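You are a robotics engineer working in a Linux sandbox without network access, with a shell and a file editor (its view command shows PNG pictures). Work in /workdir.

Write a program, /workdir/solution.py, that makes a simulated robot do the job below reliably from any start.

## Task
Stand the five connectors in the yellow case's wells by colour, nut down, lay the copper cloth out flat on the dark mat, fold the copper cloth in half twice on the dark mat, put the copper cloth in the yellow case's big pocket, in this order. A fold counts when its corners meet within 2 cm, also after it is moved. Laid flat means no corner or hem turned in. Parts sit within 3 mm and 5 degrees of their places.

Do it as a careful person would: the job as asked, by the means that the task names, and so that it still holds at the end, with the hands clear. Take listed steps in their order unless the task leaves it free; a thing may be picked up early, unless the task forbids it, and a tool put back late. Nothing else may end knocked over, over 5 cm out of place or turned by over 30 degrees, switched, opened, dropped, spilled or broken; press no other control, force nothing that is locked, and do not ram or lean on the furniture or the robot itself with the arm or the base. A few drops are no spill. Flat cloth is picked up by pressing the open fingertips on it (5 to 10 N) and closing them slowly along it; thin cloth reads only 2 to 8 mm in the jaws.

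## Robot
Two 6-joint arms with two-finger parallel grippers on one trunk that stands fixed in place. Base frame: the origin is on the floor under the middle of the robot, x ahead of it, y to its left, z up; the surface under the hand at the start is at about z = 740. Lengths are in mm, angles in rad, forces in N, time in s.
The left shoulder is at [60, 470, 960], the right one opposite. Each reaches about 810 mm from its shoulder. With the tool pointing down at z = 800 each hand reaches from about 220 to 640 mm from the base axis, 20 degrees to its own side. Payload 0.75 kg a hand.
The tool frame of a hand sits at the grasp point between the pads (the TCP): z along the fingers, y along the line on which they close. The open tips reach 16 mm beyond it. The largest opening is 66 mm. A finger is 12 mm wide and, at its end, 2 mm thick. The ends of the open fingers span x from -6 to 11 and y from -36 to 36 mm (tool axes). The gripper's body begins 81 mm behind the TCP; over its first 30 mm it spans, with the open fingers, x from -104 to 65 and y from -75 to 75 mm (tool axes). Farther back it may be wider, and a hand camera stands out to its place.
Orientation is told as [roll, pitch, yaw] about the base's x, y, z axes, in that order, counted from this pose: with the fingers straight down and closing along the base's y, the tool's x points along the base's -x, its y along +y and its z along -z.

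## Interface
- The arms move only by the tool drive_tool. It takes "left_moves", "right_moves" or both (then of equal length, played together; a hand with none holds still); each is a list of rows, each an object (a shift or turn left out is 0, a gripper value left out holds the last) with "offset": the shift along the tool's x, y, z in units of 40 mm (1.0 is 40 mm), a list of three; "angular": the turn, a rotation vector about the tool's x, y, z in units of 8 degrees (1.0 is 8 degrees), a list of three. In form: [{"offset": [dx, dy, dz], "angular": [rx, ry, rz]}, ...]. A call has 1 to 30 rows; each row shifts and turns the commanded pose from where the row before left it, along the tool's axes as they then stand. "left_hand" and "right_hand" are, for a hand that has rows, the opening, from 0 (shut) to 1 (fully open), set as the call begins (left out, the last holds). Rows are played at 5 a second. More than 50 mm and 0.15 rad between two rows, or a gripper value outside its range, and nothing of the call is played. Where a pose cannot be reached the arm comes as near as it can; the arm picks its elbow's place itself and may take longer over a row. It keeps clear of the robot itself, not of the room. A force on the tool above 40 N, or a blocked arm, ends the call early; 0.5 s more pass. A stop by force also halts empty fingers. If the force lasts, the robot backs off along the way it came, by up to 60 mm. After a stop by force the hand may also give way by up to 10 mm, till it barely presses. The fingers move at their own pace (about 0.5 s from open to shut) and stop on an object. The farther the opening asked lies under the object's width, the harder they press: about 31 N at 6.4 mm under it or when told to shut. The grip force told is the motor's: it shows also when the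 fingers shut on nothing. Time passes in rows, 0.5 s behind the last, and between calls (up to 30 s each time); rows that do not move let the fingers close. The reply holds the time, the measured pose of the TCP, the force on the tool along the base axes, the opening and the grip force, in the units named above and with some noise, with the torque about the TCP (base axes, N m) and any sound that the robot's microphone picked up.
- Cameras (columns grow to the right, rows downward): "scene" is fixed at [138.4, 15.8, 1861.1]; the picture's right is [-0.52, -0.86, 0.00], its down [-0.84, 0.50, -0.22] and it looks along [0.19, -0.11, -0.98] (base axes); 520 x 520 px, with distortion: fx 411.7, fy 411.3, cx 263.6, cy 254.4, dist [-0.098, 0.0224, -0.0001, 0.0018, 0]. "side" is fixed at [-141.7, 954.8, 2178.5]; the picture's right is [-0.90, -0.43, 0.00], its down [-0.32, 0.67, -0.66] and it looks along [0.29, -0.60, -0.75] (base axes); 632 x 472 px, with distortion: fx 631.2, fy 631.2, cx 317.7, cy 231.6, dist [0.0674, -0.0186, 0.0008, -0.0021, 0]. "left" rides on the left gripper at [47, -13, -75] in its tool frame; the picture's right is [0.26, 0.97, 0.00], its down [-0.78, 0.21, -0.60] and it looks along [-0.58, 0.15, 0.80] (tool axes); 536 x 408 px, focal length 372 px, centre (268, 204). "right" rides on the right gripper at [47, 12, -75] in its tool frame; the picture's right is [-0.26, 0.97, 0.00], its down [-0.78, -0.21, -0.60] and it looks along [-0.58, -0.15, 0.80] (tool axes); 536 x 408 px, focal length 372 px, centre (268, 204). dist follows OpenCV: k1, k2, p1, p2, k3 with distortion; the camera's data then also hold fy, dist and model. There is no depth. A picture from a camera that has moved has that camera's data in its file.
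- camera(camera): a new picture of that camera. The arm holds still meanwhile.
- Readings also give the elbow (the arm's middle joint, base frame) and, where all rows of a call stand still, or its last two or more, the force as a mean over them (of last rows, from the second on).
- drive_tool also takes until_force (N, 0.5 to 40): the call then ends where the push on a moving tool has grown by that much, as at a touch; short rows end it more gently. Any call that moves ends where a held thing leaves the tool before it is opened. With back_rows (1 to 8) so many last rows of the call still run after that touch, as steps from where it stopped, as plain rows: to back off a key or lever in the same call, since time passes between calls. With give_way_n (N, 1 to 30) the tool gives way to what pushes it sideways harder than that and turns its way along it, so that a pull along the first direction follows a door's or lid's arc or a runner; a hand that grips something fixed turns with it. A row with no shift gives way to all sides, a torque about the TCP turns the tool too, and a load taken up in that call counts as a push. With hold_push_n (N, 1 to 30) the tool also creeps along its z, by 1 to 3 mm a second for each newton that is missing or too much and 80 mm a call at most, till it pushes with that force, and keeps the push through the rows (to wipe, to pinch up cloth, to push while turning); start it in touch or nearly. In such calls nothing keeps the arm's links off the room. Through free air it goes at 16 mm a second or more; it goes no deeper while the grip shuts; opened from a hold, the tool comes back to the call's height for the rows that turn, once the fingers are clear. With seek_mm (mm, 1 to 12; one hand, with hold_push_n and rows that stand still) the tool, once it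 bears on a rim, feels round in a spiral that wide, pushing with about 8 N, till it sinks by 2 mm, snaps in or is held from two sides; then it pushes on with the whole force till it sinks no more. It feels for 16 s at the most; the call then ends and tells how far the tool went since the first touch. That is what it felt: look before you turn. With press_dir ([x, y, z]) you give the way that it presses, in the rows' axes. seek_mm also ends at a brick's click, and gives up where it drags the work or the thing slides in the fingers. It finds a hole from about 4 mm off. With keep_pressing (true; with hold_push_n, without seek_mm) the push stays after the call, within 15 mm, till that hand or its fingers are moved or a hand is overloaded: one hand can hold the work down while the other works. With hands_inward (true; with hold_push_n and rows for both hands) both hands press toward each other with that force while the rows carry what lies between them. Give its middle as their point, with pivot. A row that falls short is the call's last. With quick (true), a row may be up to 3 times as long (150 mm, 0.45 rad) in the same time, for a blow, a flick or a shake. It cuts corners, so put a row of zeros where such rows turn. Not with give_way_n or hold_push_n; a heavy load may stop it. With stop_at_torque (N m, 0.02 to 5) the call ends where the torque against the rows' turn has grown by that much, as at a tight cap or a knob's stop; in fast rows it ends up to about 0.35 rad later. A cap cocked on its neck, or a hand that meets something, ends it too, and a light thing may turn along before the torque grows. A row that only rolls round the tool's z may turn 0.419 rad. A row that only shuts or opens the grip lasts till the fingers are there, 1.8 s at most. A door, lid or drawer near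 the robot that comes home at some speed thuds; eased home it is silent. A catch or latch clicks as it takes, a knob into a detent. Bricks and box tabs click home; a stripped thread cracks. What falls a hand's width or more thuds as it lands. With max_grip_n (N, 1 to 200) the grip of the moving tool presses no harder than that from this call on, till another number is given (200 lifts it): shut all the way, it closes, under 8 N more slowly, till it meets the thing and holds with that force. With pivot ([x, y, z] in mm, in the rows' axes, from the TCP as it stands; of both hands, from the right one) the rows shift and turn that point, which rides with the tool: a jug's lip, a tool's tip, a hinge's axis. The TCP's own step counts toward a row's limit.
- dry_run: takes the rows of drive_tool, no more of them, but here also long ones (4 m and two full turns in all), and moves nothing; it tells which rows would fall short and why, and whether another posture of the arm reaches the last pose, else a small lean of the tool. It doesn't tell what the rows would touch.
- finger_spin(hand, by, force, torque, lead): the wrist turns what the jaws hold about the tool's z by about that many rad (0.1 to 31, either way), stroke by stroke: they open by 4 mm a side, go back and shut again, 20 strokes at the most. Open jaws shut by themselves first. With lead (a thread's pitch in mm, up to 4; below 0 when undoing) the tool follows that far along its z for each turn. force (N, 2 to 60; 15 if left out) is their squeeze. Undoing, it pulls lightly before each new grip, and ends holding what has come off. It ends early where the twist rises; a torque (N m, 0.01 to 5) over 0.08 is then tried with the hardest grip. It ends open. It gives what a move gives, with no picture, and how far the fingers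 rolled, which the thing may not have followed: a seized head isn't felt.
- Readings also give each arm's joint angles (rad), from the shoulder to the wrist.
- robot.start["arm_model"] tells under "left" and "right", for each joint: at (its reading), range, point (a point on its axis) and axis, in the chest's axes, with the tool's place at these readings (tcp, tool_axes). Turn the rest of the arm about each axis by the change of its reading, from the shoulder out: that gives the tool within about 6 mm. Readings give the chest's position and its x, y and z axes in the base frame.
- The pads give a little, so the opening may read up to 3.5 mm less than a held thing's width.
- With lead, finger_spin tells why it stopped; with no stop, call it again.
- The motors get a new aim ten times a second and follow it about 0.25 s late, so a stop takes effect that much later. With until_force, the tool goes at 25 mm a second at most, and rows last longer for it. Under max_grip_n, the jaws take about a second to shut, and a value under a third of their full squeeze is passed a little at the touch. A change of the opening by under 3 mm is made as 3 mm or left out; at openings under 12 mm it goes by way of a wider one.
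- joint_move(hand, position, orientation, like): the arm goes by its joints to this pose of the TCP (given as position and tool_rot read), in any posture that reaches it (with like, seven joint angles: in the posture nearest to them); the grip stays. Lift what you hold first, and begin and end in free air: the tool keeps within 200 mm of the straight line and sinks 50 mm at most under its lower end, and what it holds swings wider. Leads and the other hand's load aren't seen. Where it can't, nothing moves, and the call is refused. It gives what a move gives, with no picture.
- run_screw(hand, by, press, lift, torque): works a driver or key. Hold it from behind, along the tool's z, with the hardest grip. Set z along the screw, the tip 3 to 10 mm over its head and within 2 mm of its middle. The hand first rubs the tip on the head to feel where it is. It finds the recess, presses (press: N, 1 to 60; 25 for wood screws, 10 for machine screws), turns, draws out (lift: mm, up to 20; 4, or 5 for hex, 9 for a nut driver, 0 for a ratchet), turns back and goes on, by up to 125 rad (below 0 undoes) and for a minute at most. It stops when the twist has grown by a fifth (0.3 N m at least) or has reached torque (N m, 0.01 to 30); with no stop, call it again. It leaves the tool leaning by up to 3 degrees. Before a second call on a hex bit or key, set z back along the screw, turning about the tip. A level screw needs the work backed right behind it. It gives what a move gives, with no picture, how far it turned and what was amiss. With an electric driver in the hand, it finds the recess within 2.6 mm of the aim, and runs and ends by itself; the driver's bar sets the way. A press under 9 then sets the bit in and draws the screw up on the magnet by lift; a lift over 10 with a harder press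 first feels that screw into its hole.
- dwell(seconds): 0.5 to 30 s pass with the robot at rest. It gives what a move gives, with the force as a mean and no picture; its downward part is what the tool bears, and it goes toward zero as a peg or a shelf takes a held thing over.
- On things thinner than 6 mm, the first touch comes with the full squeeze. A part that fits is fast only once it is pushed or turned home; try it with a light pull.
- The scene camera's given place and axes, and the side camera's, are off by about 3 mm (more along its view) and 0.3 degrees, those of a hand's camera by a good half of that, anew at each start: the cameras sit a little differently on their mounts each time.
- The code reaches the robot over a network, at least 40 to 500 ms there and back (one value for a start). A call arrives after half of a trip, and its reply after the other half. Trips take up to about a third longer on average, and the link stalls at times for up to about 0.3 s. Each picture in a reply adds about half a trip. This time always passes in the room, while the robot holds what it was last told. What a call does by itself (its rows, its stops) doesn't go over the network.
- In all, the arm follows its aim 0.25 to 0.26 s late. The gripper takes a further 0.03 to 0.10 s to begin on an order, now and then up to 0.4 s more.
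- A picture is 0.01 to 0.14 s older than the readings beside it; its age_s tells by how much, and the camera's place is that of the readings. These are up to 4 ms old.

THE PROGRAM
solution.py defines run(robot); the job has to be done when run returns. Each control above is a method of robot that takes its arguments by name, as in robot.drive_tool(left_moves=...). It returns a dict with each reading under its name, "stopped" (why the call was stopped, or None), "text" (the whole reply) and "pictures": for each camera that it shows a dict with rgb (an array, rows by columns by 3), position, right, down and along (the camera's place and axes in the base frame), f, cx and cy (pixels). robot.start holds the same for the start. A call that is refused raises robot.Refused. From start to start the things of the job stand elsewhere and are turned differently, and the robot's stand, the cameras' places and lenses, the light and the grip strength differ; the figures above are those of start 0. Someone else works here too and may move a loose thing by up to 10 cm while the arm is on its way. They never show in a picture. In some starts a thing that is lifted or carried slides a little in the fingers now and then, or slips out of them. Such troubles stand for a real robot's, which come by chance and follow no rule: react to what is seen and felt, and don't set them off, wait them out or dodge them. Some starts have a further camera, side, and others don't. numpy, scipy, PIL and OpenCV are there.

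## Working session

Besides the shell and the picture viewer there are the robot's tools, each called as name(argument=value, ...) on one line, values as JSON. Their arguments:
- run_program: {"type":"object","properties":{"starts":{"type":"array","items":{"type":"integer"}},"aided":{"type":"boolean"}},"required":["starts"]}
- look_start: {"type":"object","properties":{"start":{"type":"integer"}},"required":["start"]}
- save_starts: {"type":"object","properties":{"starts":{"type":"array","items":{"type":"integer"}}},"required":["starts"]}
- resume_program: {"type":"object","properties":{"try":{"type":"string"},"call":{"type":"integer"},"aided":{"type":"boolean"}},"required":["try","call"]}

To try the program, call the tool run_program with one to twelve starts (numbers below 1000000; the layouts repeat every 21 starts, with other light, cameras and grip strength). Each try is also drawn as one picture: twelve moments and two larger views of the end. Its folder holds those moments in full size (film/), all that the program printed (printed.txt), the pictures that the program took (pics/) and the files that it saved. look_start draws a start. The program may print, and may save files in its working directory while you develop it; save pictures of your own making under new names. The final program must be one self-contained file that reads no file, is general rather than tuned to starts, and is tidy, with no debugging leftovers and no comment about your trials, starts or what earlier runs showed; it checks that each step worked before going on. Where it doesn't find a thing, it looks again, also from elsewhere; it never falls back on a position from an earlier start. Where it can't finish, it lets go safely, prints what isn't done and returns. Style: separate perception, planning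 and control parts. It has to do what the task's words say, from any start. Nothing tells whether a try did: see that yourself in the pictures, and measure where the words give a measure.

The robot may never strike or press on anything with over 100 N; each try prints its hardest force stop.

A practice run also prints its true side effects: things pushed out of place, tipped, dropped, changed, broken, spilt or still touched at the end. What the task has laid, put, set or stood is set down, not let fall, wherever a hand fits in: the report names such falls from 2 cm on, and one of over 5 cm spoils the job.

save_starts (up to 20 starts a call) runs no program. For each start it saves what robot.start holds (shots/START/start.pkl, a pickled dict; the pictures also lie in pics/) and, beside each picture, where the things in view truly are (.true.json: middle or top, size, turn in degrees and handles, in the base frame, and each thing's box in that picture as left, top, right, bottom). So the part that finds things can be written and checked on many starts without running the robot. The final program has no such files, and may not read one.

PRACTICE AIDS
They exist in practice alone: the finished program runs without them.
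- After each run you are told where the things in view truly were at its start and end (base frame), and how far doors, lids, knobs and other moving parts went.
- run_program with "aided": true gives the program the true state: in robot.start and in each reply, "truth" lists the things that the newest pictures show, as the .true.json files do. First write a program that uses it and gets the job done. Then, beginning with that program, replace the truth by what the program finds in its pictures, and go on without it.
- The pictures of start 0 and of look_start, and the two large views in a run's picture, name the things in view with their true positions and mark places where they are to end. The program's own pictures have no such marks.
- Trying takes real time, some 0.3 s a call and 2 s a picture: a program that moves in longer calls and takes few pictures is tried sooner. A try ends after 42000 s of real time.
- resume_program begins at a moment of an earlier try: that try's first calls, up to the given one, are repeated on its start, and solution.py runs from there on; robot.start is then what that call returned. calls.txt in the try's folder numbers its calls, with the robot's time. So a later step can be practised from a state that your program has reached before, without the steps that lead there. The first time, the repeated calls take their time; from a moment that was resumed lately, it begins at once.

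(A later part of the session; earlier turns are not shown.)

```bash
cd /workdir; ls; wc -l src/*; cat src/80_cloth.py
```

```text
dev
mont.py
old
pics
runs
shots
solution.py
src
start0
sum.py
sum.txt
   274 src/10_geometry.py
   395 src/20_vision.py
   202 src/30_connectors.py
   256 src/35_cloth.py
   213 src/40_planning.py
   145 src/50_control.py
   106 src/60_survey.py
   335 src/70_seating.py
   636 src/80_cloth.py
   131 src/90_packing.py
  2693 total


# ======================================================================================
# Control: the cloth
# ======================================================================================

SIDE = {"left": 1, "right": -1}
SLOW_GRIP, FIRM_GRIP = 7.8, 25.0
SLOW_JAW_STEP = 1.65
SAME_FACE, OTHER_FACE = 1, -1


class Pinch:
    """A way to pinch up an edge: the inner finger stands on cloth of that bulk, the outer one sweeps the mat.

    depth is how far the middle between the open fingers lies inside the edge.
    """

    def __init__(self, gap, depth, push, bulk=0.0, most_tilt=0.0):
        self.gap, self.depth, self.push, self.bulk, self.most_tilt = gap, depth, push, bulk, most_tilt

    def tilt(self, gap):
        """The tilt that keeps the outer finger down at that opening."""
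        return min(np.arcsin(min(1.0, self.bulk / max(gap, 1.0))), self.most_tilt) + 1.5 * DEG

    def sweep(self, gap, outer, count):
        """Rows that keep the inner fingertip still while the fingers close. outer: the sign of the way outward."""
        def about_inner(opening):
            return frame(np.eye(3), (0, -outer * opening / 2, TIP))

        frames = [np.eye(4)]
        for k in range(1, count + 1):
            opening = max(0.0, gap - 2 * SLOW_JAW_STEP * k)
            roll = twist(np.r_[outer * (self.tilt(opening) - self.tilt(gap)), 0, 0, 0, 0, 0])
            frames.append(about_inner(gap + 6) @ roll @ np.linalg.inv(about_inner(opening)))
        return steps_through(frames)


class Underhand(Pinch):
    """A pinch in which the outer finger lies still under the cloth and the inner one comes down on it."""

    def sweep(self, gap, outer, count):
        return super().sweep(gap, -outer, count)


# Pinches that are tried one after another till one holds.
ONE_LAYER = [Pinch(38, 12, 5), Pinch(46, 16, 5), Pinch(56, 21, 6)]
FOUR_LAYERS = [Pinch(42, 4, 6, 6.5, 0.33), Pinch(60, 18, 7, 6.5, 0.33)]
# Ridge pinches: opening, push.
RIDGES = [(42, 7), (46, 8.5)]
CREASE_RIDGES = [(44, 8.5), (46, 10)]


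def in_reach(poses):
    if any(p is None for p in poses.values()):
        raise Setback("the cloth is out of reach")
    return poses


class Hold:
    """How a hand holds a tip: its yaw and lean at the pinch, the way to its outer finger, where on
    the flat cloth the fingertips are, counted from the tip, and which face is to come up."""

    SLIP = 3.5

    def __init__(self, p, gap, tip):
        self.yaw, self.lean, self.face = p[3], p[4:], SAME_FACE
        self.outer = left_of(way(p[3])) * np.sign(left_of(way(p[3])) @ tip.outward)
        self.skew = wrap(heading(self.outer) - heading(tip.outward))
        offset = moved(frame_of(p), TIP * UP)[:2] - (gap / 2 - self.SLIP) * self.outer - tip.xy
        self.depth, self.aside = -offset @ tip.outward, offset @ left_of(tip.outward)

    def place(self, tip):
        """Where the fingertips are when the held tip lies there."""
        return tip.xy - self.depth * tip.outward + self.face * self.aside * left_of(tip.outward)

    def turn(self, outward):
        """The turn of the hand after which the held tip lies that way."""
        return wrap(heading(self.face * turned(outward, self.face * self.skew)) - heading(self.outer))


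class Handling:
    """Takes, carries and lays the cloth."""

    # The fingers let go low and tilted outward: a tip that was bent upright would stay raised.
    LAY_TILT, LAY_HEIGHT = 0.6, 17.0
    CREEP = 1.0

    def __init__(self, job):
        self.job, self.rig, self.arms, self.held = job, job.rig, job.rig.arms, job.held

    def shape(self):
        return self.job.first_seen(Shape.seen_in, "cloth", [hand for hand in HANDS if hand not in self.held])

    def floor(self, hand, xy=None):
        """The height at which this hand meets what lies under the cloth."""
        z = MAT_Z if xy is None else support_z(xy, self.job.mat, self.job.case)
        return z + self.job.touch[HANDS.index(hand)]

    def holds(self, hand):
        return 0.9 < self.rig.gap(hand) < 20

    def tips(self, hand):
        return moved(self.rig.tool(hand), TIP * UP)

    def move(self, stations, **options):
        """Leads the hands through stations (hand: pose)."""
        stopped = self.rig.glide({hand: [station[hand] for station in stations] for hand in stations[0]}, **options)
        if stopped and stopped != OUT_OF_REACH:
            raise Setback(stopped)

    def carry(self, stations, **options):
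        self.move(stations, **options)
        if not all(self.holds(hand) for hand in stations[0]):
            raise Setback("the cloth has left the fingers")

    def hover(self, poses):
        """Brings the open hands to these poses from above, with an idle hand out of the way."""
        self.job.park(*(hand for hand in HANDS if hand not in poses and hand not in self.held))
        over = {hand: self.arms[hand].reaching(p[:2], 870, p[3], p[4:]) for hand, p in poses.items()}
        near = all(norm(self.rig.pose(hand)[:2] - p[:2]) < 75 for hand, p in poses.items())
        self.move([over] * (not near) + [poses], pace=25 if near else 45, gaps=dict.fromkeys(poses, FULL_GAP), rest=1)

    def look_along(self, sights, run):
        """Close-ups of places (hand: tip) along their outward ways, if the hands turn so, from run mm short of them."""
        poses = {}
        for hand, sight in sights.items():
            bearing = self.arms[hand].bearing(sight.xy)
            yaw = bearing + np.clip(wrap(heading(sight.outward) - bearing), -2.1, 2.1)
            over_case = (np.abs(unplaced(self.job.case, sight.xy)) < CASE_HALF).all()
            poses[hand] = self.arms[hand].reaching(sight.xy - run * way(yaw), 853 if over_case else 815, yaw)
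        self.move([poses], pace=45, rest=1, gaps=dict.fromkeys(poses, FULL_GAP))
        return {hand: self.rig.look(hand) for hand in sights}

    def pinch_poses(self, spots, pinch):
        return in_reach({hand: pinch_pose(self.arms[hand], tip.flat(), self.floor(hand, tip.xy) + pinch.bulk / 2,
                                          pinch.depth, pinch.tilt(pinch.gap)) for hand, tip in spots.items()})

    def locate(self, spots, poses):
        """Looks at each tip from two places over its pinch."""
        views = {hand: [] for hand in spots}
        for inward in (50, 0):
            shifts = {hand: inward * tip.outward + 14 * way(poses[hand][3]) for hand, tip in spots.items()}
            self.hover({hand: backed(poses[hand], 50) - np.r_[shift, 0, 0, 0, 0] for hand, shift in shifts.items()})
            for hand in spots:
                views[hand].append(self.rig.look(hand))
        found = {hand: tip_in_space(*views[hand], tip, self.floor(hand, tip.xy), 32) for hand, tip in spots.items()}
        if None in found.values():
            raise Setback("a corner is not where it was")
        return found

    def take(self, spots, pinches=ONE_LAYER, aimed=True):
        """Pinches a tip with each hand; if aimed, where the hand's camera shows it."""
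        spots, waiting = dict(spots), list(spots)
        for pinch in pinches:
            if aimed:
                seeking = {hand: spots[hand] for hand in waiting}
                spots.update(self.locate(seeking, self.pinch_poses(seeking, pinch)))
            poses = self.pinch_poses({hand: spots[hand] for hand in waiting}, pinch)
            self.hover({hand: backed(p, 42) for hand, p in poses.items()})
            self.rig.descend(poses, [30, 20], backed)
            for hand in waiting if aimed else []:
                seen = tip_near(self.rig.look(hand), spots[hand], self.floor(hand, spots[hand].xy), 10) or spots[hand]
                poses[hand][:2] += seen.xy - spots[hand].xy
                spots[hand] = seen
            self.touch_down(poses, pinch.gap, pinch.push)
            self.held.update({hand: Hold(self.rig.pose(hand), pinch.gap, spots[hand].flat()) for hand in waiting})
            self.shut(waiting, pinch.push, pinch)
            waiting = self.empty_handed(waiting)
            if not waiting:
                return spots
        raise Setback("the fingers get no hold on the cloth")

    def ridge_poses(self, spots, lean=0.0):
        return in_reach({hand: ridge_pose(self.arms[hand], spot, self.floor(hand, spot.xy), lean)
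                         for hand, spot in spots.items()})

    def take_ridges(self, spots, lean=0.0, ridges=RIDGES):
        """Pinches a ridge of the upper layer with each hand, with as much cloth from either side."""
        waiting = list(spots)
        for gap, push in ridges:
            poses = self.ridge_poses({hand: spots[hand] for hand in waiting}, lean)
            self.rig.descend(poses, [30, 20], backed)
            self.touch_down(poses, gap, push)
            self.held.update({hand: Hold(self.rig.pose(hand), gap, spots[hand]) for hand in waiting})
            self.shut(waiting, push)
            waiting = self.empty_handed(waiting)
            if not waiting:
                return
        raise Setback("the fingers get no hold on the cloth")

    def empty_handed(self, hands):
        """Opens and lifts those of the hands that have shut on nothing. Gives them."""
        empty = [hand for hand in hands if not self.holds(hand)]
        if empty:
            self.rig.still(empty, 1, gaps=dict.fromkeys(empty, 20))
            self.move([self.lift_off(empty, 40)])
        return empty

    def touch_down(self, poses, gap, push):
        """Presses the open fingertips down at these poses. Under the load they creep away from the shoulder."""
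        rig = self.rig
        poses = {hand: p - np.r_[self.CREEP * way(self.arms[hand].bearing(p)), 0, 0, 0, 0] for hand, p in poses.items()}
        for height in (12, 10, 9):
            rig.descend(poses, [height], gaps=dict.fromkeys(poses, gap))
            if all(norm(rig.pose(hand)[:2] - p[:2]) < 2.5 for hand, p in poses.items()):
                break
        rig.descend(poses, [3, -2])
        for _ in range(3):
            rig.still(poses, 4, hold_push_n=push)
            heights = {hand: rig.pose(hand)[2] - p[2] for hand, p in poses.items()}
            if max(heights.values()) < 6:
                break
        for hand, height in heights.items():
            self.job.touch[HANDS.index(hand)] += 0.3 * np.clip(height, -3, 3)

    def shut(self, hands, push, pinch=None):
        """Closes slowly; with the hands at rest, or moving as a pinch at an edge calls for."""
        count = int(max(self.rig.gap(hand) for hand in hands) / 2 / SLOW_JAW_STEP) + 4
        rows = dict.fromkeys(hands, [np.zeros(6)] * count)
        for hand in hands if pinch else []:
            outer = np.sign(self.rig.tool(hand)[:2, 1] @ self.held[hand].outer)
            rows[hand] = pinch.sweep(self.rig.gap(hand), outer, count)
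        shut = dict.fromkeys(hands, 0)
        self.rig.drive(rows, gaps=shut, hold_push_n=push, max_grip_n=SLOW_GRIP)
        self.rig.still(hands, 2, gaps=shut, hold_push_n=push, max_grip_n=FIRM_GRIP)

    def station(self, places, height, turns, leans=None):
        """Poses with the fingertips that high over the mat, each hand turned from its yaw at the pinch."""
        poses = {}
        for hand, xy in places.items():
            arm = self.arms[hand]
            yaw = np.clip(self.held[hand].yaw + turns[hand], arm.bearing(xy) - 2.3, arm.bearing(xy) + 2.3)
            poses[hand] = arm.reaching(xy, self.floor(hand) + height, yaw, leans[hand] if leans else (0.0, 0.0))
        return poses

    def over(self, targets, height, tilt=0.0, shift=(0.0, 0.0)):
        """Poses that have the held tips over their targets."""
        return self.station({hand: self.held[hand].place(tip) + shift for hand, tip in targets.items()}, height,
                            {hand: self.held[hand].turn(tip.outward) for hand, tip in targets.items()},
                            {hand: -tilt * tip.outward for hand, tip in targets.items()})

    def lift_off(self, hands, height=30):
        return {hand: raised(self.rig.pose(hand), height) for hand in hands}

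    def release(self, poses, gap=22):
        """Comes down to the poses, opens and draws the fingers back, so that nothing is taken along."""
        self.rig.descend(poses, [12, 5, 0])
        self.rig.still(poses, 1, gaps=dict.fromkeys(poses, gap))
        away = {hand: withdrawn(p, 40) for hand, p in poses.items()}
        self.move([away, {hand: raised(p, 30) for hand, p in away.items()}], pace=12)
        for hand in poses:
            del self.held[hand]

    def let_go(self):
        """Lowers whatever the hands still hold to the mat, and opens them."""
        holding = [hand for hand in self.held if self.holds(hand)]
        places = {hand: self.tips(hand)[:2] for hand in holding}
        if any(self.tips(hand)[2] > MAT_Z + 40 for hand in holding):
            middle = np.mean(list(places.values()), 0)
            shift = np.clip((420, self.job.mat[1] / 2) - middle, -400, 400)
            turns = dict.fromkeys(holding, 0.0)
            places = {hand: xy + shift for hand, xy in places.items()}
            height = max(self.tips(hand)[2] for hand in holding) - MAT_Z
            self.rig.glide({hand: [self.station({hand: xy}, z, turns)[hand] for z in (max(height, 130), 30)]
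                            for hand, xy in places.items()}, pace=20)
        self.rig.still(HANDS, 2, gaps=dict.fromkeys(HANDS, 40))
        self.held.clear()


class Spreading(Handling):
    """Lays the cloth out flat."""

    EDGE_HEIGHT = 40.0
    # The hands draw the cloth this far toward the robot as they lay it.
    DRAWN_ALONG = 8.0
    # A roll is this long only if it hangs from a corner.
    FULL_ROLL = 365.0
    # A pinch bends a tip up. With the hands tilted so far, the cloth's weight bends it back.
    BACK_TILT = 0.9

    def fetch(self, shape):
        """Takes the cloth by its upper layer, wherever it is, and lays it down anew on the left of the mat."""
        spot = shape.core()
        on_mat = support_z(spot, self.job.mat, self.job.case) <= MAT_Z
        hand = "left" if on_mat and norm(spot - self.arms["left"].shoulder[:2]) < 710 else "right"
        spots = {hand: Tip(spot, spot - self.arms[hand].shoulder[:2])}
        self.hover({hand: backed(self.ridge_poses(spots)[hand], 60)})
        self.take_ridges(spots)
        if hand == "left":
            self.draw_out(spot, self.roll_line())
            self.put_down("left")
        else:
            heap = np.array([380.0, 30.0])
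            self.carry([self.lift_off([hand]), self.station({hand: spot}, 340, {hand: 0.0}),
                        self.station({hand: heap + (0, 60)}, 340, {hand: 0.0})], pace=25)
            self.release(self.station({hand: heap}, 45, {hand: 0.0}), 40)
< truncated lines 321-387 >
... shape):
        self.lay_by(share_out(self.arms, sorted(shape.corners(), key=lambda tip: tip.xy[0])[:2])[1], shape)

    def turn_over(self, shape):
        """Lays the cloth by its far corners, which brings up what was turned under."""
        self.lay_by(share_out(self.arms, sorted(shape.corners(), key=lambda tip: tip.xy[0])[2:])[1], shape)

    def lay_by(self, corners, shape):
        spots = self.take(corners)
        for hold in self.held.values():
            hold.face = OTHER_FACE if turns_over(spots, shape) else SAME_FACE
        self.lay_by_edge()

    def lay_by_edge(self):
        """Hangs the cloth from two neighbouring corners and lays it toward the robot, its far hem dragging."""
        middle = cloth_place(self.job.mat) + (self.DRAWN_ALONG, 0)
        diagonals = {hand: np.array([-1, SIDE[hand]]) for hand in HANDS}
        targets = {hand: Tip(middle + diagonal * CLOTH_SIDE / 2, diagonal) for hand, diagonal in diagonals.items()}

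        def over(run, height, tilt=0.0):
            """Tips that are turned over are bent down, and upright fingers bend them back."""
            return self.over(targets, height, tilt * (1.0 if self.held["left"].face == SAME_FACE else 0.2), (run, 0))

        start, first = self.lift_off(HANDS), over(200, 300)
        half_way = {hand: (start[hand] + first[hand]) / 2 for hand in HANDS}
        self.carry([start, half_way, first, over(270, 345, self.BACK_TILT), over(300, 345)], pace=25, rest=2)
        self.carry([over(run, height) for run, height in ((240, 270), (150, 215), (40, 215), (10, 345))], pace=28)
        farthest = min(362, self.job.mat[0] + MAT_HALF - targets["left"].xy[0] - 18)
        self.carry([over(farthest, 340)], pace=25, rest=4)
        height = self.EDGE_HEIGHT
        steps = (farthest - 35, 285), (235, 262), (130, 190), (45, 55 + height, 0.2), (14, 17 + height, 0.45)
        self.carry([over(*step) for step in steps], pace=20)
        self.release(over(0, height, self.LAY_TILT))

    def look_at_corners(self, shape):
        """Finds the open cloth's corners, anticlockwise from the near right; their flaw is how blunt they look.

        Seen from over the cloth, a corner that is only raised looks whole.
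        """
        self.corners = near_right, far_right, far_left, near_left = frame_tips(shape.frame())
        for tips in ({"left": far_left, "right": far_right}, {"left": near_left, "right": near_right}):
            for hand, view in self.look_along(tips, 75).items():
                tips[hand].flaw = bluntness(view, tips[hand], MAT_Z + 2)
        self.job.report("corners cut off by " + ", ".join(f"{tip.flaw:.1f}" for tip in self.corners) + " mm")
        return self.corners

    def smooth(self, shape):
        """One hand holds the cloth down, while the other one flattens what is turned in or up on its side."""
        for hand, other in (HANDS, HANDS[::-1]):
            dents = [dent for dent in turned_in(self.corners, NEAT_CORNERS)
                     if SIDE[hand] * (dent.xy[1] - shape.middle[1]) > 0]
            if dents:
                self.pin_down(other, shape.middle + (0, 100 * SIDE[other]))
            for dent in dents:
                self.brush(hand, dent)

    def pin_down(self, hand, xy):
        """Presses the cloth to the mat there with one hand, while the other one makes room."""
        other = HANDS[1 - HANDS.index(hand)]
        pin = self.arms[hand].reaching(xy, self.floor(hand), self.arms[hand].bearing(xy))
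        aside = (xy[0] - 60, xy[1] + 260 * SIDE[other])
        waiting = self.arms[other].reaching(aside, self.floor(other) + 70, self.arms[other].bearing(aside))
        lifted = {hand: self.lift_off([hand], 45 * (self.tips(hand)[2] < 850))[hand] for hand in HANDS}
        self.move([lifted, {hand: raised(pin, 50), other: waiting}], pace=40, gaps={hand: 8, other: 0})
        self.rig.descend({hand: pin}, [25, 10, 0])
        self.rig.still([hand], 4, hold_push_n=8, keep_pressing=True)

    def brush(self, hand, dent):
        """Passes outward just above the cloth, which turns a flap back, and presses the flap down."""
        arm = self.arms[hand]
        yaw = arm.bearing(dent.xy) + wrap(heading(dent.outward) - arm.bearing(dent.xy), np.pi / 2)

        def over(run, height):
            return {hand: arm.reaching(dent.xy + run * dent.outward, self.floor(hand) + height, yaw)}

        runs = np.linspace(-dent.flaw - 24, dent.flaw - 3, 4)
        self.move([over(runs[0] - 14, 45)], pace=35)
        self.rig.descend(over(runs[0] - 7, 0), [25, 12])
        for run in runs:
            self.rig.settle(over(run, 4))
        self.rig.settle(over(runs[-1], -1))
        self.rig.still([hand], 4, hold_push_n=3)
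        self.move([self.lift_off([hand], 45)], pace=25)


class Folding(Handling):
    """Folds the flat cloth twice and puts it into the pocket.

    For a fold the hands lift the cloth by the line of the crease, so that its halves hang
    side by side, and lay them down together.
    """

    # The ways down: how far the hands are short of their landing, their height, the share of their tilt.
    # The doubled cloth hangs splayed, and its leading half must be dragged back before it bears.
    FIRST_DRAPE = [(202, 164, 0.0), (182, 140, 0.0), (130, 112, 0.0), (65, 70, 0.3), (15, 30, 0.8), (0, 12, 1.0)]
    SECOND_DRAPE = [(250, 170, 0.0), (205, 152, 0.0), (160, 134, 0.0), (110, 102, 0.0), (60, 66, 0.3), (15, 30, 0.8),
                    (0, 12, 1.0)]
    # On a bared hem the fingers stand with their outer edges; later they lean on to make room for the far hand.
    ON_EDGE = 0.42
    LEANING_BACK = np.array([0.74, 0.0])
    PEEL = 23.0
    # The upper half tends to land too far from the robot; the ends of the second crease are set against that.
    SKEW = 2.0
    FOLD_TILT, FOLD_RUN = 0.62, 6.5

    def find_hems(self, hems, lean=0.0, pinch=None):
        """The hems as the hands' cameras show them from over their pinches."""
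        poses = self.pinch_poses(hems, pinch) if pinch else self.ridge_poses(hems, lean)
        self.hover({hand: backed(p, 42) for hand, p in poses.items()})
        found = {hand: hem_near(self.rig.look(hand), hem, self.floor(hand)) for hand, hem in hems.items()}
        if None in found.values():
            raise Setback("a hem is not where it was")
        return found

    def peel(self, hem):
        """Slides the upper layer back from the open hem, for a pinch takes one layer only."""
        start, finish = (self.ridge_poses({"left": hem.inside(depth)}, self.ON_EDGE) for depth in (9, 9 + self.PEEL))
        self.rig.descend(start, [30, 20], backed)
        self.touch_down(start, 42, 5)
        self.rig.slide("left", start["left"], finish["left"], 5)
        self.move([self.lift_off(["left"], 30)], pace=30)

    def take_lower_layer(self, hem):
        """The left hand takes the lower layer at the open hem, on which the upper one then rides, and leans back."""
        def station(xy, height):
            return self.station({"left": xy}, height, {"left": 0.0}, {"left": self.held["left"].lean})

        self.peel(self.find_hems({"left": hem}, self.ON_EDGE)["left"])
        for _ in range(3):
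            hem = self.find_hems({"left": hem}, self.ON_EDGE)["left"]
            self.take_ridges({"left": hem.inside(5.5)}, self.ON_EDGE)
            xy = self.tips("left")[:2]
            self.held["left"].lean = self.LEANING_BACK
            self.carry([station(xy, 24)], pace=12)
            self.rig.settle(station(xy, 27))
            if not lies_at(self.rig.look("left"), hem, self.floor("left")):
                return
            self.release(station(xy - 12 * hem.outward, 8), 42)
        raise Setback("the fingers get no hold on the lower layer")

    def drape(self, ends, trailing, steps, tilts, aside=0.0):
        """Lifts the cloth and lays it so that it trails behind the hands, which come in from aside."""
        turns = dict.fromkeys(ends, 0.0)

        def station(places, height, share):
            leans = {hand: self.held[hand].lean + share * np.array(tilts[hand]) for hand in ends}
            return self.station(places, height, turns, leans)

        def over(run, height, share):
            shift = run * trailing + aside * np.clip((run - 130) / 100, 0, 1) * left_of(trailing)
            return station({hand: xy + shift for hand, xy in ends.items()}, height, share)

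        hanging, *sinking, landed = (over(*step) for step in steps)
        lifted = station({hand: self.tips(hand)[:2] for hand in ends}, 178, 0.0)
        self.carry([self.lift_off(ends, 25), lifted, hanging], pace=16, rest=3)
        self.carry(sinking, pace=16)
        self.release(landed)

    def halve(self, shape):
        """The first fold: its crease comes to lie across the mat, away from the robot."""
        right, _, left, _ = side_middles(shape.frame())
        hems = self.find_hems({"left": left, "right": right})
        self.take_ridges({hand: hem.inside(10) for hand, hem in hems.items()})
        half = norm(self.tips("left") - self.tips("right")) / 2 + 1
        ends = {hand: strip_place(self.job.mat) + (0, SIDE[hand] * half) for hand in HANDS}
        self.drape(ends, way(np.pi), self.FIRST_DRAPE, dict.fromkeys(HANDS, (-0.3, 0)))

    def quarter(self, shape):
        """The second fold: its crease comes to lie toward the case."""
        _, far, _, near = side_middles(shape.frame())
        self.take_lower_layer(near.shifted((0, self.SKEW)))
        far = self.find_hems({"right": far.shifted((0, -self.SKEW))})["right"]
        self.take_ridges({"right": far.inside(13)}, ridges=CREASE_RIDGES)
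        span = norm(self.tips("left") - self.tips("right")) + 1
        end = packet_place(self.job.case)
        for hold in self.held.values():
            hold.lean = hold.lean + (0, 0.3)
        ends, tilts = {"left": end, "right": end + (span, 0)}, {"left": (-0.3, 0), "right": (0, 0)}
        self.drape(ends, way(np.pi / 2), self.SECOND_DRAPE, tilts, end[0] - 320)

    def take_fold(self, fold, run, tilt):
        """Slides the outer finger under the fold and brings the inner one down on it, which pleats no layer."""
        pinch = Underhand(36, 0, 3)

        def under(depth):
            z = self.floor("right", fold.xy) + pinch.gap / 2 * np.sin(tilt)
            middle = depth + pinch.gap / 2 * np.cos(tilt)
            return in_reach({"right": pinch_pose(self.arms["right"], fold, z, middle, tilt)})

        start, finish = under(-11), under(run)
        self.rig.descend(start, [32, 20], gaps={"right": pinch.gap})
        self.touch_down(start, pinch.gap, pinch.push)
        self.rig.slide("right", start["right"], finish["right"], pinch.push)
        self.held["right"] = Hold(self.rig.pose("right"), pinch.gap, fold)
        self.shut(["right"], pinch.push, pinch)
        return not self.empty_handed(["right"])

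    def take_packet(self, shape, forward):
        """Takes the packet by the middle of its last fold, where no layer can be missed.

        Gives a function for the poses in which that fold faces forward.
        """
        def station(xy, height, tilt=0.45):
            return self.station({"right": xy}, height, {"right": self.held["right"].turn(forward)},
                                {"right": -tilt * forward})

        fold = side_middles(shape.frame())[0]
        for run in (self.FOLD_RUN, self.FOLD_RUN + 10):
            fold = self.find_hems({"right": fold}, pinch=FOUR_LAYERS[0])["right"]
            if self.take_fold(fold, run, self.FOLD_TILT):
                return station
        self.take(self.find_hems({"right": fold}, pinch=FOUR_LAYERS[0]), FOUR_LAYERS, aimed=False)
        return station

    def look_at_stack(self, shape):
        """Gives how far apart the packet's free corners lie."""
        corner = frame_tips(shape.frame())[3]
        z = support_z(shape.middle, self.job.mat, self.job.case)
        hand = "left" if z == MAT_Z else "right"
        view = self.look_along({hand: Tip(corner.xy, -corner.outward)}, 45)[hand]
        self.stack = Stack(view, corner, z)
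        self.job.report(f"corners {self.stack.spread:.1f} mm apart, the top one off by {-self.stack.offset.round()}")
        return self.stack.spread

    def look_at_strip(self, shape):
        """Gives how far apart the corners lie after the first fold."""
        near_right, _, _, near_left = frame_tips(shape.frame())
        corners = {"left": near_left, "right": near_right}
        views = self.look_along({hand: Tip(tip.xy, -tip.outward) for hand, tip in corners.items()}, 45)
        left, right = (Stack(views[hand], corners[hand], MAT_Z).spread for hand in HANDS)
        self.job.report(f"corners {left:.1f} and {right:.1f} mm apart")
        return max(left, right)

    def draw_top(self, shape):
        """Draws the packet's top corner, and the upper half with it, over the corners that show under it."""
        arm, stack = self.arms["left"], self.stack
        xy = stack.top - 32 * frame_tips(shape.frame())[3].outward
        start = arm.reaching(xy, self.floor("left") + 6, arm.bearing(xy))
        self.hover({"left": raised(start, 45)})
        self.rig.descend({"left": start}, [30, 20], gaps={"left": 8})
        self.touch_down({"left": start}, 8, 3)
        start[:2] = self.rig.pose("left")[:2]
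        self.rig.slide("left", start, start + np.r_[top_shift(stack), 0, 0, 0, 0], 3)
        self.move([self.lift_off(["left"], 12), self.lift_off(["left"], 45)], pace=15)

    def square_up(self, shape):
        """Tows the packet over the mat with its fold raised, so that its layers pull straight."""
        self.job.park("left")
        entry = pocket_entry(self.job.case)
        station = self.take_packet(shape, entry.outward)
        start = self.tips("right")[:2]
        end = start + np.clip((entry.inside(88).xy - start) * (0.3, 1), -150, 40)
        path = [station(start + share * (end - start), height) for share, height in ((0.3, 68), (0.65, 72))]
        self.carry([self.lift_off(["right"], 25), *path, station(end - 14 * entry.outward, 32)], pace=12)
        self.release(station(end, 14), 30)

    def stow(self, shape):
        """Tows the packet into the pocket."""
        self.job.find_landmarks()
        entry = pocket_entry(self.job.case)
        inward = entry.outward
        station = self.take_packet(shape, inward)
        start = self.tips("right")[:2]

        def beyond_wall(run, height, tilt=0.45):
            return station(entry.xy + run * inward + 10 * np.clip(1 - run / 150, 0, 1) * left_of(inward), height, tilt)

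        way_left = (entry.xy - start) @ inward
        run_up = [station(start + 0.4 * (entry.xy - start), 45)] * int(way_left > 60)
        steps = (-20, 72), (40, 70), (100, 55)
        over_wall = [beyond_wall(run, height) for run, height in steps if run > 15 - way_left]
        self.carry([self.lift_off(["right"], 25), *run_up, *over_wall, beyond_wall(172, 28, 0.3)], pace=12)
        self.release(beyond_wall(182, 16, 0.3), 30)
```

```bash
cd /workdir; sed -n 262,345p src/80_cloth.py
```

```text
            turns = dict.fromkeys(holding, 0.0)
            places = {hand: xy + shift for hand, xy in places.items()}
            height = max(self.tips(hand)[2] for hand in holding) - MAT_Z
            self.rig.glide({hand: [self.station({hand: xy}, z, turns)[hand] for z in (max(height, 130), 30)]
                            for hand, xy in places.items()}, pace=20)
        self.rig.still(HANDS, 2, gaps=dict.fromkeys(HANDS, 40))
        self.held.clear()


class Spreading(Handling):
    """Lays the cloth out flat."""

    EDGE_HEIGHT = 40.0
    # The hands draw the cloth this far toward the robot as they lay it.
    DRAWN_ALONG = 8.0
    # A roll is this long only if it hangs from a corner.
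    FULL_ROLL = 365.0
    # A pinch bends a tip up. With the hands tilted so far, the cloth's weight bends it back.
    BACK_TILT = 0.9

    def fetch(self, shape):
        """Takes the cloth by its upper layer, wherever it is, and lays it down anew on the left of the mat."""
        spot = shape.core()
        on_mat = support_z(spot, self.job.mat, self.job.case) <= MAT_Z
        hand = "left" if on_mat and norm(spot - self.arms["left"].shoulder[:2]) < 710 else "right"
        spots = {hand: Tip(spot, spot - self.arms[hand].shoulder[:2])}
        self.hover({hand: backed(self.ridge_poses(spots)[hand], 60)})
        self.take_ridges(spots)
        if hand == "left":
            self.draw_out(spot, self.roll_line())
            self.put_down("left")
        else:
            heap = np.array([380.0, 30.0])
            self.carry([self.lift_off([hand]), self.station({hand: spot}, 340, {hand: 0.0}),
                        self.station({hand: heap + (0, 60)}, 340, {hand: 0.0})], pace=25)
            self.release(self.station({hand: heap}, 45, {hand: 0.0}), 40)

    def roll_line(self):
        return max(340, self.job.mat[0] - 108)

    def put_down(self, hand):
        self.release({hand: raised(self.rig.pose(hand), MAT_Z + self.LAY_HEIGHT - self.tips(hand)[2])})

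    def open_out(self, shape):
        """From a heap by way of a roll and a triangle, which show the corners one after the other."""
        tip, x = best_tip(self.arms["left"], shape), self.roll_line()
        for tries_left in (2, 1, 0):
            if not self.held:
                self.take({"left": tip})
            self.draw_out(shape.middle, x)
            shape = self.shape()
            tip = shape.farthest((0.0, -1.0))
            if hangs_over(shape, self.job.mat):
                x += 45
                continue
            if norm(tip.xy - self.tips("left")[:2]) > self.FULL_ROLL or not tries_left:
                break
            self.put_down("left")
        self.take({"right": tip})
        corner = self.lay_triangle()
        neighbours = [tip for tip in self.shape().tips()
                      if -55 < norm(tip.xy - corner.xy) - CLOTH_SIDE < 35 and tip.xy[0] < corner.xy[0] - 120]
        if not neighbours:
            raise Setback("no second corner shows")
        self.take({"left": neighbours[0]})
        self.lay_by_edge()

    def draw_out(self, start, x):
        """Hangs the cloth from the left hand and draws it out to the left: a corner ends up as its tail."""
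        hold, leftward = self.held["left"], way(np.pi / 2)
        yaw_as_it_lay, hold.face = hold.yaw + hold.turn(leftward), OTHER_FACE
        if abs(yaw_as_it_lay) < abs(hold.yaw + hold.turn(leftward)):
            hold.face = SAME_FACE

        def station(xy, height, share=1.0):
            return self.station({"left": xy}, height, {"left": share * hold.turn(leftward)})

        self.carry([self.lift_off(["left"]), station(start, 250, 0.4), station((x + 20, 180), 475, 0.8),
                    station((x, -75), 470)], pace=30, rest=4)
        self.carry([station((x, y), height) for y, height in ((-55, 390), (95, 250), (300, 60), (385, 30))], pace=24)

    def lay_triangle(self):
        """Lifts the roll by both ends and lays it so that its loose corners point to the robot.
```

```bash
cd /workdir; cat src/90_packing.py src/60_survey.py
```

```text
# ======================================================================================
# The order of the steps
# ======================================================================================

class Packing:
    """Looks at the cloth and takes the step that its state calls for, till it lies folded in the pocket."""

    MOST_STEPS = 90
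    # After this many seconds the cloth is not spread anew, but packed as it has come out.
    PATIENCE = 1600.0
    FOLD_SLACK = 13.0
    # How far apart the corners may look: to need no more care, after the first fold, and after the second.
    NEAT, STRIP_SPREAD, PACKET_SPREAD = 11.0, 15.0, 16.5

    def __init__(self, job):
        self.job, self.spreading, self.folding = job, Spreading(job), Folding(job)
        self.history, self.faults = [], set()

    def last(self, *steps):
        return bool(self.history) and self.history[-1] in steps

    def repeats(self, step):
        """How many times running that step has just been taken."""
        return len(list(itertools.takewhile(lambda taken: taken == step, reversed(self.history))))

    def late(self):
        return self.job.clock() > self.PATIENCE

    def accepts(self, good, fault):
        """Whether to go on from a result: if it is good, or if it is too late for another."""
        self.faults.discard(fault)
        if not good and self.late():
            self.faults.add(fault)
        return good or self.late()

    def in_pocket(self, shape):
        return self.last(self.folding.stow) and beyond_pocket(shape, self.job.case) < 6

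    def packed(self, shape):
        return self.in_pocket(shape) and self.accepts(self.folding.look_at_stack(shape) < self.PACKET_SPREAD,
                                                      "the corners of the second fold do not meet")

    def step_for_packet(self, shape):
        folding, half = self.folding, CLOTH_SIDE / 2
        if self.last(folding.quarter):
            return folding.square_up
        if self.last(folding.stow):
            return None if self.in_pocket(shape) else folding.stow
        spread = folding.look_at_stack(shape)
        wanted = self.NEAT + 2 * self.repeats(folding.draw_top)
        if spread > wanted and norm(top_shift(folding.stack)) > 5 and self.repeats(folding.draw_top) < 3:
            return folding.draw_top
        good = spread < self.PACKET_SPREAD and measures(shape, half, half, self.FOLD_SLACK)
        return folding.stow if self.accepts(good, "the corners of the second fold do not meet") else None

    def step_for_strip(self, shape):
        good = self.folding.look_at_strip(shape) < self.STRIP_SPREAD
        return self.folding.quarter if self.accepts(good, "the corners of the first fold do not meet") else None

    def step_for_square(self, shape):
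        spreading = self.spreading
        corners = spreading.look_at_corners(shape)
        if turned_in(corners, NEAT_CORNERS) and not self.last(spreading.smooth):
            return spreading.smooth
        bent = turned_in(corners, FLAT_CORNERS)
        if self.accepts(not bent, "a corner of the cloth was turned in"):
            return self.folding.halve
        face_up = spreading.turn_over in self.history[-2:] and all(dent.outward[0] < 0 for dent in bent)
        return spreading.lay_by_near_edge if face_up else spreading.turn_over

    def step_onward(self, shape):
        """The step that goes on from cloth of that shape; None if it has to be spread anew."""
        folding, half = self.folding, CLOTH_SIDE / 2
        if self.last(folding.quarter, folding.square_up, folding.draw_top, folding.stow):
            if measures(shape, half, half, 40):
                return self.step_for_packet(shape)
        if self.last(folding.halve, folding.quarter) and measures(shape, half, CLOTH_SIDE, self.FOLD_SLACK):
            return self.step_for_strip(shape)
        if is_square(shape) and lies_ready(shape, self.job.mat):
            return self.step_for_square(shape)
        return None

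    def step_anew(self, shape):
        """The step that spreads cloth of that shape anew."""
        spreading, folding = self.spreading, self.folding
        if shape.share > 0.68:
            return spreading.lay_again
        folded = self.last(folding.halve, folding.quarter, folding.square_up, folding.draw_top, folding.stow)
        stuck = folded or self.repeats(spreading.open_out) > 1 or not best_tip(self.job.rig.arms["left"], shape)
        return spreading.fetch if stuck else spreading.open_out

    def run(self):
        """Gives what is amiss with the cloth in the end."""
        for _ in range(self.MOST_STEPS):
            shape = self.spreading.shape()
            try:
                if self.packed(shape):
                    return sorted(self.faults)
                step = self.step_onward(shape)
                if step is None or self.repeats(step) > 2:
                    if self.late():
                        break
                    step = self.step_anew(shape)
                self.job.report(f"{step.__name__}: the cloth covers {shape.share:.0%} of its size")
                self.history.append(step)
                step(shape)
            except Setback as trouble:
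                self.job.report(trouble)
                self.spreading.let_go()
        return ["the cloth does not lie folded twice in the pocket"]


def do_job(job):
    """Gives what is not done."""
    job.survey()
    undone = [f"the {name} connector is not in its well" for name in Seating(job).run()]
    job.find_landmarks()
    return undone + Packing(job).run()


def run(robot):
    job = Job(robot)
    try:
        undone = do_job(job)
    except Setback as trouble:
        undone = [f"the job was broken off: {trouble}"]
        job.rig.still(HANDS, 2, gaps=dict.fromkeys(HANDS, FULL_GAP))
    job.park(*HANDS)
    job.report("not done: " + "; ".join(undone) if undone else "done")


# ======================================================================================
# The job
# ======================================================================================

PARK = {"left": pose((170, 690), 1020, 0.6), "right": pose((170, -690), 1020, -0.6)}
OUTLOOK = {"left": pose((260, 220), 1120, -0.4), "right": pose((260, -300), 1120, 0.2)}

# Places from which the hands look at the landmarks: offset, height, yaw, lean (degrees).
SURVEY_VIEWS = {
    "right": [("case", (-170, 0), 1030, 0, (0, 0)), ("case", (-120, 0), 880, 0, (0, 0)),
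              ("case", (-100, 60), 900, -55, (0, 0)), ("case", (-60, -20), 960, 10, (-22, 0)),
              ("case", (-110, -70), 900, 65, (0, 0)), ("mat", (-130, -200), 1000, 45, (0, 0)),
              ("mat", (-110, -60), 900, 130, (10, 15)), ("mat", (-60, -70), 940, 55, (12, 16)),
              ("mat", (60, -120), 890, -40, (20, 15))],
    "left": [("mat", (-160, 140), 1030, -40, (0, 0)), ("mat", (-100, 200), 900, 0, (0, 0)),
             ("mat", (60, 170), 870, 5, (22, -12)), ("mat", (-60, 50), 950, -80, (10, -20)),
             ("mat", (-120, -30), 890, -90, (12, -30)), ("mat", (-110, 130), 890, -140, (0, 0)),
             ("mat", (-130, 150), 880, 100, (0, 0))],
}


class Job:
    """What all steps share: the robot, where the mat and the case are, and how the hands hold the cloth."""

    def __init__(self, robot):
        self.rig = Rig(robot)
        self.mat = self.case = None
        self.touch = np.array([2.0, 2.0])
        self.held = {}

    def clock(self):
        return self.rig.readings["clock"]

    def report(self, text):
        print(f"{self.clock():5.0f} s: {text}")

    def park(self, *hands):
        """Takes the hands up and out of the fixed cameras' way."""
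        rig = self.rig
        paths = {}
        for hand in hands:
            now = rig.pose(hand)
            if norm(now[:3] - PARK[hand][:3]) > 40:
                clear = now if now[2] > 900 else rig.arms[hand].reaching(now[:2], 890, now[3], now[4:])
                paths[hand] = [clear, PARK[hand]]
        if paths and rig.glide(paths, pace=45):
            for hand in [*paths] * 2:
                rig.glide({hand: [PARK[hand]]}, pace=30)

    def overviews(self, free=HANDS):
        """Pictures of the bench from one place after another, with the free hands out of the way."""
        self.park(*free)
        for camera in self.rig.fixed_cameras:
            yield self.rig.look(camera)
        for hand in free:
            self.rig.glide({hand: [OUTLOOK[hand]]}, pace=45, rest=1)
            view = self.rig.look(hand)
            self.park(hand)
            yield view

    def first_seen(self, find, what, free=HANDS):
        for view in self.overviews(free):
            found = find(view)
            if found is not None:
                return found
        raise Setback(f"the {what} is not to be seen")

    def find_landmarks(self):
        """Finds the mat and the case again, in case they have been moved."""
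        scene = next(self.overviews())
        for name, place in (("mat", find_mat(scene)), ("case", find_case(scene))):
            if place is not None and norm(place[:2] - getattr(self, name)[:2]) > 4:
                setattr(self, name, place)

    def learn_tone(self, camera, view):
        """Takes a camera's colour cast from its first good view of the mat."""
        tone = None if camera in self.rig.tones else view.tone_on(self.mat)
        if tone:
            self.rig.tones[camera] = tone
            view.set_tone(tone)

    def survey(self):
        """Finds the mat and the case, and measures each arm's errors against them."""
        rig = self.rig
        self.mat = self.first_seen(find_mat, "mat")
        scene = rig.look("scene")
        self.learn_tone("scene", scene)
        self.case = self.first_seen(find_case, "case")
        survey = Survey(rig.arms, self.mat, self.case)
        survey.add("scene", scene, 0.9 * DEG)
        for hand in HANDS:
            doubt = 9 * DEG
            for landmark, offset, z, yaw, lean in SURVEY_VIEWS[hand]:
                goal = pose(getattr(survey, landmark)[:2] + offset, z, yaw * DEG, np.array(lean) * DEG)
                if rig.arms[hand].joints_for(goal) is None:
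                    continue
                rig.glide({hand: [goal]}, pace=45, rest=1)
                view = rig.look(hand)
                self.learn_tone(hand, view)
                if survey.add(hand, view, doubt):
                    survey.solve()
                    doubt = 2.7 * DEG
            self.park(hand)
        self.mat, self.case, rig.scene_twist = survey.mat, survey.case, survey.scene_twist
```

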